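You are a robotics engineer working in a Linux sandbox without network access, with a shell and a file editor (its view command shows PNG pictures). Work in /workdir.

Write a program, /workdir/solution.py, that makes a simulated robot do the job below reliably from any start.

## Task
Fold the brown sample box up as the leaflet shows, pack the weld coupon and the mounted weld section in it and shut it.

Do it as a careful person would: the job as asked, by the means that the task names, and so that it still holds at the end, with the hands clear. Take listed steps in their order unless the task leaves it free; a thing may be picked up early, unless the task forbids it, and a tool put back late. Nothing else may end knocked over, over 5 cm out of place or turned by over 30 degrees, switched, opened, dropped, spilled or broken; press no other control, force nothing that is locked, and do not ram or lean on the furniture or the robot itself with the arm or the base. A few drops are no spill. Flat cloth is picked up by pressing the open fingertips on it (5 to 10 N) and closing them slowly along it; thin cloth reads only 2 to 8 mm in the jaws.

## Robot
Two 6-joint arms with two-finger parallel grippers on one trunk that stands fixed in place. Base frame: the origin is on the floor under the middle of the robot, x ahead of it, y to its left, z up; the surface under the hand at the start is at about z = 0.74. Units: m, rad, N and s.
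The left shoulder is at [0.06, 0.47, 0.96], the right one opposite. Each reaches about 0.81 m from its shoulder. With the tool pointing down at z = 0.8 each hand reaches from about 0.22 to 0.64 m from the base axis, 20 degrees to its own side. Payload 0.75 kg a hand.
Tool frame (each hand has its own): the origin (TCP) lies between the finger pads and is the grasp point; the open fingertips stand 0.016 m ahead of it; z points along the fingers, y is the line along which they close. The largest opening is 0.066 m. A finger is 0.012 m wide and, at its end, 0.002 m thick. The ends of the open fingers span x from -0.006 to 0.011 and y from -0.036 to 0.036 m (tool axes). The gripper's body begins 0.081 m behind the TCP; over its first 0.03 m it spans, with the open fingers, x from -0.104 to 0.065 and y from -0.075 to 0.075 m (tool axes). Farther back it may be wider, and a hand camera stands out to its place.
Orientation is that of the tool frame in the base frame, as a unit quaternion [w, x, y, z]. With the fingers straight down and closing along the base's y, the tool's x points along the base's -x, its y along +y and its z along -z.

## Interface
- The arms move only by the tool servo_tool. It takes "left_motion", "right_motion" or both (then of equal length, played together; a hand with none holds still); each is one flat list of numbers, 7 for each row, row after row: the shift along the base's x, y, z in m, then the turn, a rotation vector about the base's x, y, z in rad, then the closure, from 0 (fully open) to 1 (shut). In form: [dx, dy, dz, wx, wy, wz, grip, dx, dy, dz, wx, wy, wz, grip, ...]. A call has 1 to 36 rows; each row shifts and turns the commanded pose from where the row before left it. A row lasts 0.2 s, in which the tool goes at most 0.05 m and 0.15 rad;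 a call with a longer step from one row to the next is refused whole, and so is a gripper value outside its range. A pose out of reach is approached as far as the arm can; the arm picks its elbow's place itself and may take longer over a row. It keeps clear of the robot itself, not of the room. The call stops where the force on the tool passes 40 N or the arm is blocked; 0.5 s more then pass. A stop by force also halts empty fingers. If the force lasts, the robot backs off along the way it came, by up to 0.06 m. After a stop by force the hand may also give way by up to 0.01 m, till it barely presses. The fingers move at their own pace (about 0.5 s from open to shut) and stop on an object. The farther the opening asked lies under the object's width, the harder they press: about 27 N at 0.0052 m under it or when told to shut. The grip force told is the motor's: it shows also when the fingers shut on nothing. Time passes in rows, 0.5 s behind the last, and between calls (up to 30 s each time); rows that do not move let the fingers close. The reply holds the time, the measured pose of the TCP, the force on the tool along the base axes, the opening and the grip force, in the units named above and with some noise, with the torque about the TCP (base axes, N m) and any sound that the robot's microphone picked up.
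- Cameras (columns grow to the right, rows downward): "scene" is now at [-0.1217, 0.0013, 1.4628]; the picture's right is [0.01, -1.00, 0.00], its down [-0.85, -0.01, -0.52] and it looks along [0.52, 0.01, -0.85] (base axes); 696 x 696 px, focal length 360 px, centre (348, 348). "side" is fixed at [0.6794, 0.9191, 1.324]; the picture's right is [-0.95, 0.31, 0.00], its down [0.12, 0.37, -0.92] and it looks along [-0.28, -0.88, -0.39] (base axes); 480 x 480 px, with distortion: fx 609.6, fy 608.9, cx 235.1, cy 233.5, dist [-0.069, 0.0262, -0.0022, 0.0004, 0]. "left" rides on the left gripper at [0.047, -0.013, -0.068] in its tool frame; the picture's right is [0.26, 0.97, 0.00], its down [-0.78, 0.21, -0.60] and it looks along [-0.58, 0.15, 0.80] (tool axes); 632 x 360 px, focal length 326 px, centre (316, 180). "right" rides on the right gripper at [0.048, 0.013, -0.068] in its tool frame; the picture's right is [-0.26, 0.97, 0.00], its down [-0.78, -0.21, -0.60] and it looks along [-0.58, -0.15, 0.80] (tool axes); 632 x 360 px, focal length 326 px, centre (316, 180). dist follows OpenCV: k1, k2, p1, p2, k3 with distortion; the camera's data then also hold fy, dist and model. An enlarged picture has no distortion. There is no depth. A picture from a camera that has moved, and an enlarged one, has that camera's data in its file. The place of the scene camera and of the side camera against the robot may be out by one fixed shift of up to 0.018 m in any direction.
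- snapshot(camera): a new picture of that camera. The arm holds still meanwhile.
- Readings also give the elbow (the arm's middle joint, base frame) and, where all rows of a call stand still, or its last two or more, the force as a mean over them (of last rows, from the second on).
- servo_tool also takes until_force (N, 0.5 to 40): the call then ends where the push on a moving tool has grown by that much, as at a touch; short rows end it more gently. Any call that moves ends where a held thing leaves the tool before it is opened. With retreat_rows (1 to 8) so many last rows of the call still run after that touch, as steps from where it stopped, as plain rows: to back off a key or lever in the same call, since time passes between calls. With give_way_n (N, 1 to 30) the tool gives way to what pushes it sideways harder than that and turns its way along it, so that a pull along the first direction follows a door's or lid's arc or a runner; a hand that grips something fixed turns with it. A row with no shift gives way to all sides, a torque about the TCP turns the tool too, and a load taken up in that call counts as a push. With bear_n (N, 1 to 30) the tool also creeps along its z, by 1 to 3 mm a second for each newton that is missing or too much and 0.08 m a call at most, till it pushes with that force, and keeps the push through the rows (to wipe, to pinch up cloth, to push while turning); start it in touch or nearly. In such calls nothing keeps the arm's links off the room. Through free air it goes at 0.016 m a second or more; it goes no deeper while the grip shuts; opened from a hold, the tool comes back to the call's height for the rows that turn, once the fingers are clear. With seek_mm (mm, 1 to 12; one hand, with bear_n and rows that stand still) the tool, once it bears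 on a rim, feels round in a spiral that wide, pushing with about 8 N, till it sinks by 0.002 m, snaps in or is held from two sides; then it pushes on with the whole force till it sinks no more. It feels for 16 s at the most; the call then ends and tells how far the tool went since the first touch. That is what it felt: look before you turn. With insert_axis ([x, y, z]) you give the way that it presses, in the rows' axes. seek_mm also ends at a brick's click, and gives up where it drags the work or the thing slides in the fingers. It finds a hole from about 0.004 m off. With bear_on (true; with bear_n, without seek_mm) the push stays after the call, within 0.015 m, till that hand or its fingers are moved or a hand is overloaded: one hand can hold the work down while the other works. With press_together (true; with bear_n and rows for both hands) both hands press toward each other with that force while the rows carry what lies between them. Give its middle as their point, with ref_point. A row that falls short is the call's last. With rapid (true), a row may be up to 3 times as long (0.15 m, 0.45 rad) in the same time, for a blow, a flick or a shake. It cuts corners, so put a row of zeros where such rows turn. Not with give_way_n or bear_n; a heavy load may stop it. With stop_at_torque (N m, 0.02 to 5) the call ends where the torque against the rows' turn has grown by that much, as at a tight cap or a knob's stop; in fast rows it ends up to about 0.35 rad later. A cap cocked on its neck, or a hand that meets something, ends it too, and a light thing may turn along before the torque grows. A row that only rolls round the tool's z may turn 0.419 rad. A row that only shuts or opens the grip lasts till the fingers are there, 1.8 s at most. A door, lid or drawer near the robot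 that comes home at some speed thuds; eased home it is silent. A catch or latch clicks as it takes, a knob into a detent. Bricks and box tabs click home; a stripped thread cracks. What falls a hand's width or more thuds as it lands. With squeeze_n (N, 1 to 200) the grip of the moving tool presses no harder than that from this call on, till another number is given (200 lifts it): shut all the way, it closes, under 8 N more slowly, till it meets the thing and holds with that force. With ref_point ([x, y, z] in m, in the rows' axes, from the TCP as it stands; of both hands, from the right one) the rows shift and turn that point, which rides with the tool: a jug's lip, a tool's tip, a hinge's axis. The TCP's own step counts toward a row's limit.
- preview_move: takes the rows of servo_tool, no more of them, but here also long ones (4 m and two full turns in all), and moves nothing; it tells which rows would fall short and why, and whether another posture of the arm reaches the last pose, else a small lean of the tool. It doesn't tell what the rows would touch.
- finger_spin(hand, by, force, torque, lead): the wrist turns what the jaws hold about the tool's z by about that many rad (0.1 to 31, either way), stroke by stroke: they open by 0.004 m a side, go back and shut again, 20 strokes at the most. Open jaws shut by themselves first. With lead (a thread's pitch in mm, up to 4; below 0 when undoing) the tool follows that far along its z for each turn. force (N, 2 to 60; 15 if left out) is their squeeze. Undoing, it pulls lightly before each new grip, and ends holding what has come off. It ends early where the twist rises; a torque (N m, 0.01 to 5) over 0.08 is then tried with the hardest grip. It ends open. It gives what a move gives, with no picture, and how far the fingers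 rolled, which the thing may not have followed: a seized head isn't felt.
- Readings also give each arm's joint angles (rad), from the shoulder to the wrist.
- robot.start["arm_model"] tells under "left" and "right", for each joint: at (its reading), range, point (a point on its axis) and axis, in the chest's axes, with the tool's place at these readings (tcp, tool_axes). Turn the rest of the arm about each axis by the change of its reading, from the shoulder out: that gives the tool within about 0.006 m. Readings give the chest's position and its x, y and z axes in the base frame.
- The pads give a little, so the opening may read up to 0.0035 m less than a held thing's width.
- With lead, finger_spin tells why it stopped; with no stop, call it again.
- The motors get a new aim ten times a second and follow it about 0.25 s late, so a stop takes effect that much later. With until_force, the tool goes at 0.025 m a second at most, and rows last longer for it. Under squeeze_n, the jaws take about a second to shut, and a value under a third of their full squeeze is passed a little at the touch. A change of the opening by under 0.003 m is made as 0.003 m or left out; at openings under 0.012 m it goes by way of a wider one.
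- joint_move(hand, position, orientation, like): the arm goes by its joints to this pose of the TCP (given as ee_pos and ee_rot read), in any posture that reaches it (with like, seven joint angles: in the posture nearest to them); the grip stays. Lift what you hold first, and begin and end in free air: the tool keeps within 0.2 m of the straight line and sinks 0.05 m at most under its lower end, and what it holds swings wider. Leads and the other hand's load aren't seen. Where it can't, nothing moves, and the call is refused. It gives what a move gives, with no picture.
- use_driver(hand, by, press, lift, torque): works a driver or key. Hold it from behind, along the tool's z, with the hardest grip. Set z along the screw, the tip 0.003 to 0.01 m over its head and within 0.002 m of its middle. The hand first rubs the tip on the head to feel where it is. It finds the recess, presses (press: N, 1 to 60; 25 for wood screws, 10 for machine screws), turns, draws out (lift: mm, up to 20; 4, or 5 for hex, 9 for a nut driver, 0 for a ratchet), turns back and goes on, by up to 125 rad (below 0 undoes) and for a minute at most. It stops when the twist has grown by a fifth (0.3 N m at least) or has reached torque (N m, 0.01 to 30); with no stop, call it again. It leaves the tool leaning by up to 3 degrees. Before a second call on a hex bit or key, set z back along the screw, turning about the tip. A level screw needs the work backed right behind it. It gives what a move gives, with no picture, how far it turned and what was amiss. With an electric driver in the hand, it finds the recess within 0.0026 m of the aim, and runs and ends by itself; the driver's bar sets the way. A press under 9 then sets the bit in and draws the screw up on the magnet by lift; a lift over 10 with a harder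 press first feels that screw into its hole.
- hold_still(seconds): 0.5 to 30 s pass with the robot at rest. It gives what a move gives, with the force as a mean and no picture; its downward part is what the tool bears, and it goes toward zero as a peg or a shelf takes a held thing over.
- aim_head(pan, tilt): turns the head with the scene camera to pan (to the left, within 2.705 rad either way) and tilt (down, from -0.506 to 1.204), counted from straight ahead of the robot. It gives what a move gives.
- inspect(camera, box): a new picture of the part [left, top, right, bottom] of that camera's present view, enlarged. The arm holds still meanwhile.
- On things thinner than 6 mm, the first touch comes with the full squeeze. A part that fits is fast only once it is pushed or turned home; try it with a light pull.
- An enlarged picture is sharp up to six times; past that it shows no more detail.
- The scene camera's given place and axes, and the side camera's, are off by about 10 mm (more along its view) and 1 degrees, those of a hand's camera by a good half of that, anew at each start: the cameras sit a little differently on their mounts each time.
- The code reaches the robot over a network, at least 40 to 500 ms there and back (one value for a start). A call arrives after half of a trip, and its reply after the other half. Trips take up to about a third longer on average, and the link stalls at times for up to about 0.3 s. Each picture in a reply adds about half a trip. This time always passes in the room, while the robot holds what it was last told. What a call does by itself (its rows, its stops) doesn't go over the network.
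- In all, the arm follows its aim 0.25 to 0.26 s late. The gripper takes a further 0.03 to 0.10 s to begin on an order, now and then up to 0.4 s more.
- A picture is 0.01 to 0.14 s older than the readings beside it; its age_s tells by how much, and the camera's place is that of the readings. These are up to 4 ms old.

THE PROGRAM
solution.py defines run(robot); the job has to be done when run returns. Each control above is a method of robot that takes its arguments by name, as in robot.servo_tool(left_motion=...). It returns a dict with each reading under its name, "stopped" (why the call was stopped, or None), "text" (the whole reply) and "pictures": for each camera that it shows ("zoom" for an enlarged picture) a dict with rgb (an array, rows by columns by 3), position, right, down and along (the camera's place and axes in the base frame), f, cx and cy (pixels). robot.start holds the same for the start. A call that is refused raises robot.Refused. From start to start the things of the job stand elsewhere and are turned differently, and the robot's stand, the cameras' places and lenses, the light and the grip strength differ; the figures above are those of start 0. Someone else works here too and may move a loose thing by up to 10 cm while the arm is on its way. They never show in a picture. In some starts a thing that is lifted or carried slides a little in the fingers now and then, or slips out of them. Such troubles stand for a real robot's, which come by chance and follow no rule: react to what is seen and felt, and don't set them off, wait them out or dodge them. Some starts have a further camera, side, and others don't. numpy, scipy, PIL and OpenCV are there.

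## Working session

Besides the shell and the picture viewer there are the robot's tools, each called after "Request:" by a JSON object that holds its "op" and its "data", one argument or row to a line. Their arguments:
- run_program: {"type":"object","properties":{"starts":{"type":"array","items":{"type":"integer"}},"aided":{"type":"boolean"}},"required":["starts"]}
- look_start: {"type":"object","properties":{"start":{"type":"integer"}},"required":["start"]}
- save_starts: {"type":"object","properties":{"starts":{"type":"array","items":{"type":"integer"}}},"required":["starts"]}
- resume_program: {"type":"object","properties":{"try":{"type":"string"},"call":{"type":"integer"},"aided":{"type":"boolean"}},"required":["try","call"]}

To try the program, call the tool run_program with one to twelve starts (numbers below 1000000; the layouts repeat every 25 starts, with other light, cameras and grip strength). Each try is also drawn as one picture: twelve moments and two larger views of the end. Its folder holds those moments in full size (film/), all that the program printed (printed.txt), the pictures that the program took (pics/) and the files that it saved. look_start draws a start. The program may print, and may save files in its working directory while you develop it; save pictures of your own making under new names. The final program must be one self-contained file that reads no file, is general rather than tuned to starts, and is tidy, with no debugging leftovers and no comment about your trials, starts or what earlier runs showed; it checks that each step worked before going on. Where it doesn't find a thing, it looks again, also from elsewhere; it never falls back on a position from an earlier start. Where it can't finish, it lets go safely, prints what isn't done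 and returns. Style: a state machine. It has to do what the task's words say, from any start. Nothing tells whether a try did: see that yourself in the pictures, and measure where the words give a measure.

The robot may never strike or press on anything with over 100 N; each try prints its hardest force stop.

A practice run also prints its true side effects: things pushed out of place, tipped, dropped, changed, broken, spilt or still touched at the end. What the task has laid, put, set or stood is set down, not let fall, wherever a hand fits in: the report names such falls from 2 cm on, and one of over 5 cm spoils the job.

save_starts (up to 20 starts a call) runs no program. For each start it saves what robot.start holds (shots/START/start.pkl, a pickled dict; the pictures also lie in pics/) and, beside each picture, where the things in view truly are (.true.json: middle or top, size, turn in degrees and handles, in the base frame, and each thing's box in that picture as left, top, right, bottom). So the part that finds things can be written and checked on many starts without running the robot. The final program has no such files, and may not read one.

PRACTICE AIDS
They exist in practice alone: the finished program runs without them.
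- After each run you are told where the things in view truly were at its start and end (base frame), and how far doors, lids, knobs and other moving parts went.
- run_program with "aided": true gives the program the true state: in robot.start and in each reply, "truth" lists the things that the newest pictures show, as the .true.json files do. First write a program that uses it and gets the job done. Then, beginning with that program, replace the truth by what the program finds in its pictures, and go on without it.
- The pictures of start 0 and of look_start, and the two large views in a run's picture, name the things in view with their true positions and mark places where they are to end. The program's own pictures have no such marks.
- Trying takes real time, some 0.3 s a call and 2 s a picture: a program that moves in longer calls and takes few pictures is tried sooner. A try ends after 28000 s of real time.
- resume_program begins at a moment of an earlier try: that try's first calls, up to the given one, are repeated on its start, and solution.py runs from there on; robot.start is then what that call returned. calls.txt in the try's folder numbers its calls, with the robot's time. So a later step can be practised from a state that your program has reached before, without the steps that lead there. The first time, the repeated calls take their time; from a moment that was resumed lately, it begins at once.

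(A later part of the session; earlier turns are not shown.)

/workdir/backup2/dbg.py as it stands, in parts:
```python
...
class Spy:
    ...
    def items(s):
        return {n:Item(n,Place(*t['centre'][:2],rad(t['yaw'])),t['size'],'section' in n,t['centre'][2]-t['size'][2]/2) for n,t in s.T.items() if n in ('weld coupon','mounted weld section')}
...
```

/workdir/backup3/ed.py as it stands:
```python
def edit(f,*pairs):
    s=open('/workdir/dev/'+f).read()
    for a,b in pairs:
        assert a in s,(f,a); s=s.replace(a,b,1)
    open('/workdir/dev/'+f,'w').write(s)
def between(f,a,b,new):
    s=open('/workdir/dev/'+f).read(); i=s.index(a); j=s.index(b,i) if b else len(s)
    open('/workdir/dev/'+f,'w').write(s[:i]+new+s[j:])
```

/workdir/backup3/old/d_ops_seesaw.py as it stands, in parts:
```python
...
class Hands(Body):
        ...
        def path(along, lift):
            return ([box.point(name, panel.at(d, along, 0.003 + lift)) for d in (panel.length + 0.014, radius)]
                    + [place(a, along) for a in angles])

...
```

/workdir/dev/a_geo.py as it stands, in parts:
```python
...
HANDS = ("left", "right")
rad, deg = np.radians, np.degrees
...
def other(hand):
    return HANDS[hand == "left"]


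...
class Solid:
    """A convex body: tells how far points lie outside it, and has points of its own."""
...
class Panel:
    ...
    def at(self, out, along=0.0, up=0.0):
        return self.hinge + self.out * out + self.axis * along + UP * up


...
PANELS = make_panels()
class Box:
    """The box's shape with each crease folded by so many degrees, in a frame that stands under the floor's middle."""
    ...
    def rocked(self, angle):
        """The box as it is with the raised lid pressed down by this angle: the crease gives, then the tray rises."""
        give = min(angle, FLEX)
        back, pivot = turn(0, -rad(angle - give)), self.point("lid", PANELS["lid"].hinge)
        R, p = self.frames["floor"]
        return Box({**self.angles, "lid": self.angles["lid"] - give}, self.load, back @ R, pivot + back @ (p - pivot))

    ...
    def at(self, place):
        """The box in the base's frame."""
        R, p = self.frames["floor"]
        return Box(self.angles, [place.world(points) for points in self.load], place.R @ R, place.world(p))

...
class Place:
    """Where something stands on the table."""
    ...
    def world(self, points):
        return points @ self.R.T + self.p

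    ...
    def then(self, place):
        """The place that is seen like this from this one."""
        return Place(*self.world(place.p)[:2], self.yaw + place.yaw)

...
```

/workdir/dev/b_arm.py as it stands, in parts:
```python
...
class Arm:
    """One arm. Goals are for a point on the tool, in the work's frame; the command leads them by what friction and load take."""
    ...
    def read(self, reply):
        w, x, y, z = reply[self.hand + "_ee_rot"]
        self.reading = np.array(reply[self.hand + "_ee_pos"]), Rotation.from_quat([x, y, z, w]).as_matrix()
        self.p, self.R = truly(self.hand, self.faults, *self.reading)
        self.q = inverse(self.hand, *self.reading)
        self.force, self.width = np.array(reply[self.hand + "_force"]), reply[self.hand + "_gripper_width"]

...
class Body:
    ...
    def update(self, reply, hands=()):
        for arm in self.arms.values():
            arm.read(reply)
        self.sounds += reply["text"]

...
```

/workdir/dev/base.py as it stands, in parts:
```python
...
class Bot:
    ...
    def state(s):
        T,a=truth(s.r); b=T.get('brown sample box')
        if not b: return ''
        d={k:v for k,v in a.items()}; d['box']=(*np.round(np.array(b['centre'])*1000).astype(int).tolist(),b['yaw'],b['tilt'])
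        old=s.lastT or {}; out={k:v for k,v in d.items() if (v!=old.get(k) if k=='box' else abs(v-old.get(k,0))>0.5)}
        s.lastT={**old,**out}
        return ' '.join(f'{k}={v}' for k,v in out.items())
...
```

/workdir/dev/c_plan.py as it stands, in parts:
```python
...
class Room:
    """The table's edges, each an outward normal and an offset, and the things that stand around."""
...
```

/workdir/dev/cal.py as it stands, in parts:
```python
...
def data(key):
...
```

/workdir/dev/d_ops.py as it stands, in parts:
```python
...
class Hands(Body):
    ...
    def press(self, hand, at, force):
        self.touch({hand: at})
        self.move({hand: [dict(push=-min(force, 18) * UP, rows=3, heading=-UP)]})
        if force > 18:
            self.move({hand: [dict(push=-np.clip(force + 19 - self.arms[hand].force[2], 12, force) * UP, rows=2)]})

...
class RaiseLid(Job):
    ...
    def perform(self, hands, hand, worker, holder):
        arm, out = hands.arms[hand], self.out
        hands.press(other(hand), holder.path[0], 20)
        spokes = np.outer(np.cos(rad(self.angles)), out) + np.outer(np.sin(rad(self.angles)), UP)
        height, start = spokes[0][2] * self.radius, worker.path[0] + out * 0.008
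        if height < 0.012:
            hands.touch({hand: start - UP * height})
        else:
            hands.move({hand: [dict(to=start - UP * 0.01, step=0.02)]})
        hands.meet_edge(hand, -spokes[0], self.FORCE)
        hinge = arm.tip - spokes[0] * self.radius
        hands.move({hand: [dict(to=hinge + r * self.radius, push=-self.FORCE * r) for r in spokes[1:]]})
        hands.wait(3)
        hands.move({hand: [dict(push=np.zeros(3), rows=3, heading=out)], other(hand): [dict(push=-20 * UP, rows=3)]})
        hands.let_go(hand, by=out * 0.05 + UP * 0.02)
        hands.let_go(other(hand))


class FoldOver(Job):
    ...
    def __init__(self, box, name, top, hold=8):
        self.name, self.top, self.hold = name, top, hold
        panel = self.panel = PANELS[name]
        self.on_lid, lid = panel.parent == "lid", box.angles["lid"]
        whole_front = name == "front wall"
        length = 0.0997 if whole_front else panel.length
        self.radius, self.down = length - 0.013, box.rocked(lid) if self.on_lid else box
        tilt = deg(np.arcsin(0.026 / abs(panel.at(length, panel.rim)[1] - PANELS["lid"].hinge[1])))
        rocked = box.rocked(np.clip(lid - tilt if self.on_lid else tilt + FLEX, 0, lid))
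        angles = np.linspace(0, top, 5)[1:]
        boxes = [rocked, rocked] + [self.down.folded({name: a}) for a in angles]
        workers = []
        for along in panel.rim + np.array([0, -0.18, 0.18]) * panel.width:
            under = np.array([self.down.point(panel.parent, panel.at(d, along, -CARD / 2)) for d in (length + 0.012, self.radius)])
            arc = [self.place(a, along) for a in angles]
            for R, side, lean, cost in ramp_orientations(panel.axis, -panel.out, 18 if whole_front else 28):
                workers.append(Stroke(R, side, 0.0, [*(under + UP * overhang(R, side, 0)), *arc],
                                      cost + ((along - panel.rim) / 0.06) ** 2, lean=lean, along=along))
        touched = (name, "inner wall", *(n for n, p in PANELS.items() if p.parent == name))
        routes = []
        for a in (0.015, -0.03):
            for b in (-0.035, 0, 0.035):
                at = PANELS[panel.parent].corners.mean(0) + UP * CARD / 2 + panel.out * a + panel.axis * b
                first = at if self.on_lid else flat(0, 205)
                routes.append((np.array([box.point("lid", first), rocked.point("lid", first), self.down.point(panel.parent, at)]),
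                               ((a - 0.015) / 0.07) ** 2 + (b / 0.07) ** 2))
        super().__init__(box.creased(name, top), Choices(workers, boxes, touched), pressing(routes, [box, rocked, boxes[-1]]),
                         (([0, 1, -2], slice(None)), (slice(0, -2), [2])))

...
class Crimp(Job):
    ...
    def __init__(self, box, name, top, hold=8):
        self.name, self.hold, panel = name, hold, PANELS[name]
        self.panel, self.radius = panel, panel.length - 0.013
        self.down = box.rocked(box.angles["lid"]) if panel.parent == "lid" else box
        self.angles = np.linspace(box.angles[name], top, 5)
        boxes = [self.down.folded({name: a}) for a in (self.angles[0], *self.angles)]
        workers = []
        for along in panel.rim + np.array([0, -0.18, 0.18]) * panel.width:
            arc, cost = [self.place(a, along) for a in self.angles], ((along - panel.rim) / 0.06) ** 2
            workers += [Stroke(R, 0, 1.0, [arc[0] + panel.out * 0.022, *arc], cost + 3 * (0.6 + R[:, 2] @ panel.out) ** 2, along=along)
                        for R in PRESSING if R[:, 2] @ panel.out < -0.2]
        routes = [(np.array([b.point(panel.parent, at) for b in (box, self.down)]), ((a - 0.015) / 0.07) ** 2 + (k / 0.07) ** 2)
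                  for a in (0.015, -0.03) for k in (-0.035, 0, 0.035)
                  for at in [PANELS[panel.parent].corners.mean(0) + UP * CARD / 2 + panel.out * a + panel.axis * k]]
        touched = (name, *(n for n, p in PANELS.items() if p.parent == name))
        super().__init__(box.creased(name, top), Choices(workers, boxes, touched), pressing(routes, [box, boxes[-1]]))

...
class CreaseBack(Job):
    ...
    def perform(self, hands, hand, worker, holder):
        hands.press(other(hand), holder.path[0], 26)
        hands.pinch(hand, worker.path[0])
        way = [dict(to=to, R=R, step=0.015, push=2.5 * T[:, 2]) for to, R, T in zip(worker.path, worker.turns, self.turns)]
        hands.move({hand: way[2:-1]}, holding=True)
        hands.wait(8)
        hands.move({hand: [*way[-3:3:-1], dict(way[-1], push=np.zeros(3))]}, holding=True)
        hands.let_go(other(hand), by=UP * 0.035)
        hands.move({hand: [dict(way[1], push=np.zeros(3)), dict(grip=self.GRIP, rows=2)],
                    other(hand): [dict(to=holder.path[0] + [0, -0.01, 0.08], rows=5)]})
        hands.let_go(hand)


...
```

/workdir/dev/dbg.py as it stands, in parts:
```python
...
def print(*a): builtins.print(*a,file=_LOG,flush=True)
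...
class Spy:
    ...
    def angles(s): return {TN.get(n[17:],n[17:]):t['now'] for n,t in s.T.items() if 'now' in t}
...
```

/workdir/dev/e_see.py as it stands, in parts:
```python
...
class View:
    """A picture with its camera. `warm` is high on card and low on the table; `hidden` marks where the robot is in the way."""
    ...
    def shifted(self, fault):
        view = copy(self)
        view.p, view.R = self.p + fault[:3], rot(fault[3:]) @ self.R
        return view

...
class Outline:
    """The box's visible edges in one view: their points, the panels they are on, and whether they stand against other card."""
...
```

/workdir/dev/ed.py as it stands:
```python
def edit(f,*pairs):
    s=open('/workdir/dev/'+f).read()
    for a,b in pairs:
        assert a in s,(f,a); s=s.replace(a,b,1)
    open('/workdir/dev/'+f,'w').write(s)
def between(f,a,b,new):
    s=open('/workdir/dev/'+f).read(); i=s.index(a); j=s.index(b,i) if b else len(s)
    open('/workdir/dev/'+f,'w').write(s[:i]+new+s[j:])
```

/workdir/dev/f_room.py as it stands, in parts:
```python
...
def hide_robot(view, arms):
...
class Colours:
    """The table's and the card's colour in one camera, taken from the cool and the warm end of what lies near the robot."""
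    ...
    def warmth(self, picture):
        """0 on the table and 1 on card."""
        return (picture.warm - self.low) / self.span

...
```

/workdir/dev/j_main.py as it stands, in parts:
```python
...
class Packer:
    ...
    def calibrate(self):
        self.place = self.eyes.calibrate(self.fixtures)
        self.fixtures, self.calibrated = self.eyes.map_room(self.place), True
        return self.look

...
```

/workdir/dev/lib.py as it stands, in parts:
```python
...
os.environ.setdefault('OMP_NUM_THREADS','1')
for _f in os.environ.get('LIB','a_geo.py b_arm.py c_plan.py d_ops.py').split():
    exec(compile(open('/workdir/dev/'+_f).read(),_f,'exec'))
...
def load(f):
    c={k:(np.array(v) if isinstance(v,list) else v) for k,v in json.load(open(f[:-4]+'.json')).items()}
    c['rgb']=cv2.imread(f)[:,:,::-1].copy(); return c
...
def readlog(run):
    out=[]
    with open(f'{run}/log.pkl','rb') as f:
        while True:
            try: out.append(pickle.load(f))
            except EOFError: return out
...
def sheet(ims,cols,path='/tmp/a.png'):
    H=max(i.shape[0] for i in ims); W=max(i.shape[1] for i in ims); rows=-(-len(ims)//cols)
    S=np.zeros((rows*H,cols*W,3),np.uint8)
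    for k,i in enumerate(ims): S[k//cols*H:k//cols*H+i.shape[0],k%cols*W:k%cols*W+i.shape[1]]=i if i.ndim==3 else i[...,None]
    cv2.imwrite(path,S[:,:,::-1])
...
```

```bash
cd /workdir/dev; python3 - <<'EOF'
from ed import *
edit('d_ops.py',("""panel.parent == "lid", box.angles["lid"]
""","""panel.parent == "lid", box.angles["lid"] + box.angles["back wall"]
"""),("""box.rocked(box.angles["lid"]) if panel.parent""","""box.rocked(box.angles["lid"] + box.angles["back wall"]) if panel.parent"""),
("""        hands.press(other(hand), holder.path[0], 26)
        hands.pinch""","""        hands.press(other(hand), holder.path[0], 20)
        hands.pinch"""))
EOF
cat > data.py <<'EOF'
"""cases(run): labelled looks of an aided run"""
import os; os.environ['LIB']=' '.join(sorted(f for f in os.listdir('/workdir/dev') if f[1]=='_' and f[0] in 'abcdefghij' and f.endswith('.py')))
exec(open('/workdir/dev/lib.py').read())
import time
TN={'lid flap':'flap','right lid wing':'right wing','left lid wing':'left wing'}
SHORT={'right side':'Rs','left side':'Ls','right front ear':'Rfe','left front ear':'Lfe','right back ear':'Rbe','left back ear':'Lbe','front wall':'fw','wall top':'wt','inner wall':'iw','back wall':'bw','lid':'lid','right wing':'Rw','left wing':'Lw','flap':'fl'}
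def records(run):
    out=[]
    with open(f'{run}/state.pkl','rb') as f:
        while True:
            try: out.append(pickle.load(f))
            except EOFError: return out
def true_angles(T): return {TN.get(n[17:],n[17:]):t['now'] for n,t in T.items() if 'now' in t}
def true_place(T):
    b=T['brown sample box']; P=Place(*b['centre'][:2],rad(b['yaw'])); A=[[0,0,0]]; B=[b['centre']]
    for k in ('right side','left side','front wall','back wall'):
        t=T.get('brown sample box '+k)
        if t and np.linalg.norm((P.world(PANELS[k].hinge)-t['pivot'])[:2])<0.0025: A.append(PANELS[k].hinge); B.append(t['pivot'])
    return Place(*least_squares(lambda x:np.r_[(Place(*x).world(np.array(A))-B)[:,:2].ravel(),0.05*(x[2]-P.yaw)],[*P.p[:2],P.yaw]).x)
class Run:
    def __init__(s,name):
        s.name=name; s.dir='/workdir/runs/'+name; s.rec=records(s.dir); s.cal=c=s.rec[0]; s.gauge=Place(*c['gauge'])
        s.colours=Colours.__new__(Colours); vars(s.colours).update(c['colours'])
        s.room=Room(c['edges'],[Solid(t,1) for t in c['things']])
        L=readlog(s.dir); last={}; N=[]
        for n,d in enumerate(L):
            last.update({k:v for k,v in d.items() if k.startswith(('left_','right_'))})
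            if d['pics'] and n: N.append((n,dict(last)))
        F=[f for f in sorted(glob.glob(f'{s.dir}/pics/*.png'),key=lambda f:int(os.path.basename(f).split('_')[0])) if not os.path.basename(f).startswith('000')]
        s.pic={n:(f,d) for (n,d),f in zip(N,F[-len(N):])}
    def arms(s,n):
        A={h:Arm(h,s.pic[n][1]) for h in HANDS}
        for h,a in A.items(): a.calibrate(s.cal['faults'][h])
        return A
    def view(s,n): return hide_robot(View(load(s.pic[n][0])).shifted(s.cal['fault']),s.arms(n))
    def of(s,what): return [r for r in s.rec if r['what']==what]
    def truth(s,r): return Box(true_angles(r['T'])),s.gauge.then(true_place(r['T']))
def draw(view,box,im=None,col=(255,0,0)):
    im=np.uint8(np.clip(view.rgb,0,255)).copy() if im is None else im
    o=Outline(view,box)
    for u,f in zip(o.uv,o.free): cv2.circle(im,(int(u[0]),int(u[1])),1,col if f else (0,255,255) if col[0] else col,-1)
    return im
RUNS=[os.path.basename(d) for d in sorted(glob.glob('/workdir/runs/048*')+glob.glob('/workdir/runs/053*'))]
EOF
python3 - <<'EOF'
exec(open('/workdir/dev/data.py').read())
R=Run('053_start22'); B=R.of('box'); print(len(B))
ims=[]
for k in (7,11,14,15,16,18,24,28,30,33,35,len(B)-1):
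    r=B[min(k,len(B)-1)]; v=R.view(r['n']); print(k,r['n'],v.size,v.f,R.pic[r['n']][0][-14:]); ims.append(cv2.resize(np.uint8(load(R.pic[r['n']][0])['rgb']),(480,480),interpolation=cv2.INTER_AREA))
sheet(ims,4)
EOF
```

```text
36
7 212 [696 696] 1006.5 s/251_zoom.png
11 282 [696 696] 1022.1 s/326_zoom.png
14 329 [696 696] 1006.5 s/377_zoom.png
15 366 [696 696] 1006.5 s/415_zoom.png
16 395 [696 696] 1043.8 s/446_zoom.png
18 427 [696 696] 1160.4 s/479_zoom.png
24 529 [696 696] 1153.6 s/586_zoom.png
28 621 [696 696] 1264.6 s/680_zoom.png
30 656 [696 696] 1225.3 s/717_zoom.png
33 707 [696 696] 1272.7 s/769_zoom.png
35 752 [696 696] 1953.2 s/815_zoom.png
35 752 [696 696] 1953.2 s/815_zoom.png
```

View /tmp/a.png

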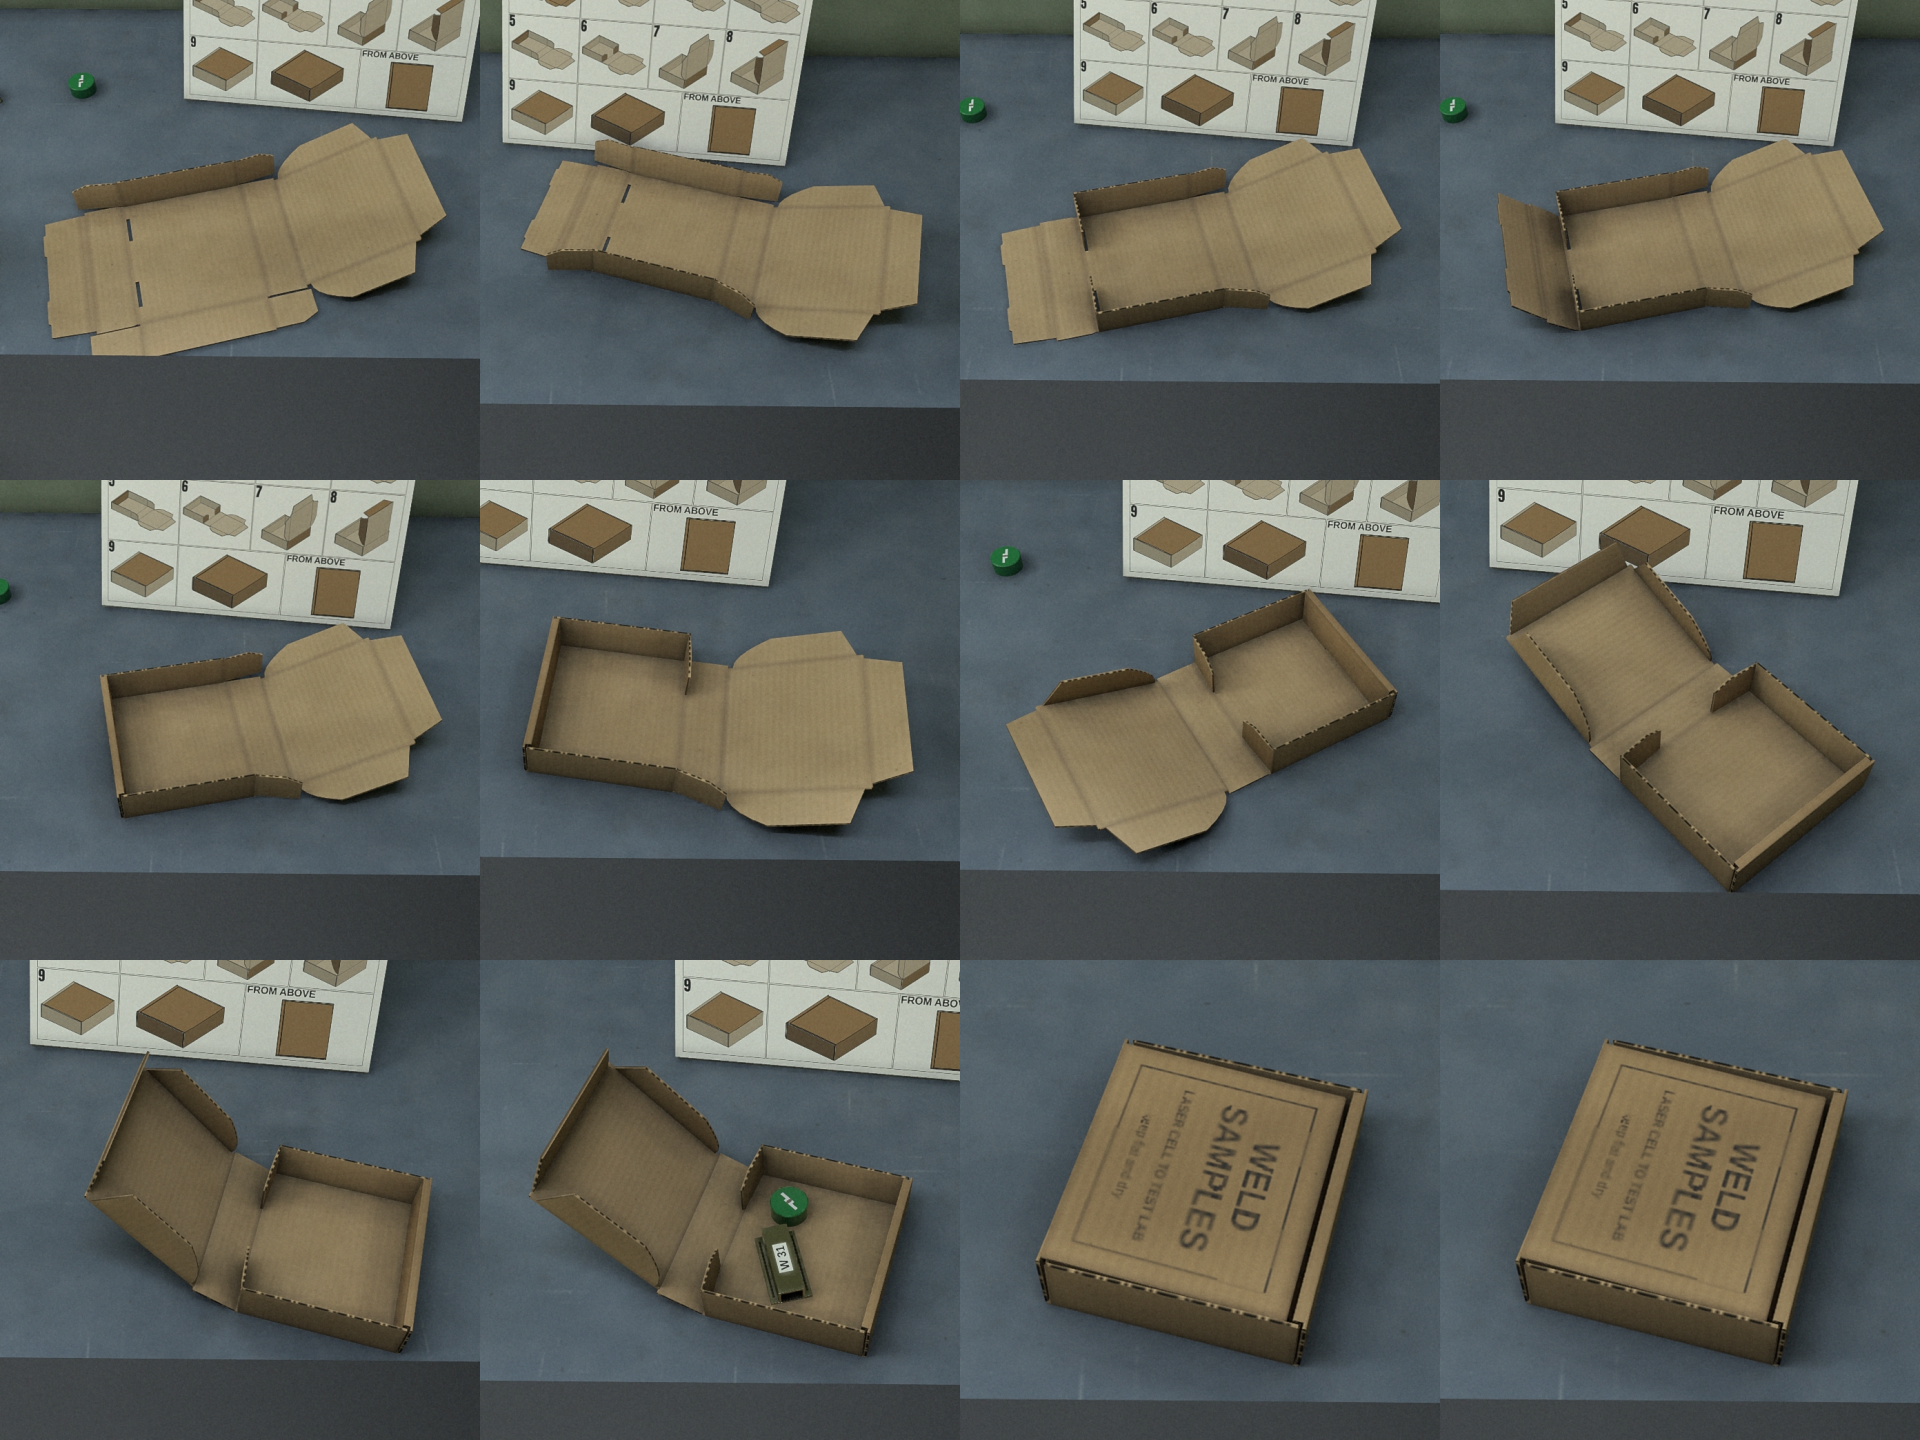

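```bash
cd /workdir/dev; python3 - <<'EOF'
exec(open('/workdir/dev/data.py').read())
ims=[]
for name,k in zip(RUNS,(17,3,12,16,13,30,27,26)):
    R=Run(name); B=R.of('box'); r=B[min(k,len(B)-1)]; v=R.view(r['n']); b,P=R.truth(r); c=R.colours
    im=draw(v,b.at(P)); w=np.uint8(np.clip(c.warmth(v)*140+40,0,255))
    print(name,c.low.round(3),c.span.round(3),c.table,c.card)
    ims+=[cv2.resize(x,(480,480),interpolation=cv2.INTER_AREA) for x in (im,w)]
sheet(ims,4)
EOF
```

```text
048_start14 -0.037 0.189 [ 92.138  98.525 102.354] [162.879 136.113  98.704]
048_start15 -0.011 0.184 [119.861 127.535 123.72 ] [209.821 174.246 119.194]
048_start2 -0.022 0.192 [88.6   94.088 94.933] [152.972 125.271  86.967]
048_start7 -0.037 0.19 [108.919 115.258 121.863] [194.645 160.988 119.402]
053_start15 -0.011 0.184 [119.677 127.37  123.578] [209.521 174.058 119.06 ]
053_start17 -0.006 0.188 [108.795 112.321 109.516] [185.645 150.47  101.884]
053_start22 -0.069 0.192 [78.942 91.732 98.498] [139.321 124.206  92.814]
053_start5 -0.043 0.192 [85.584 93.005 97.603] [155.533 131.23   95.736]
```

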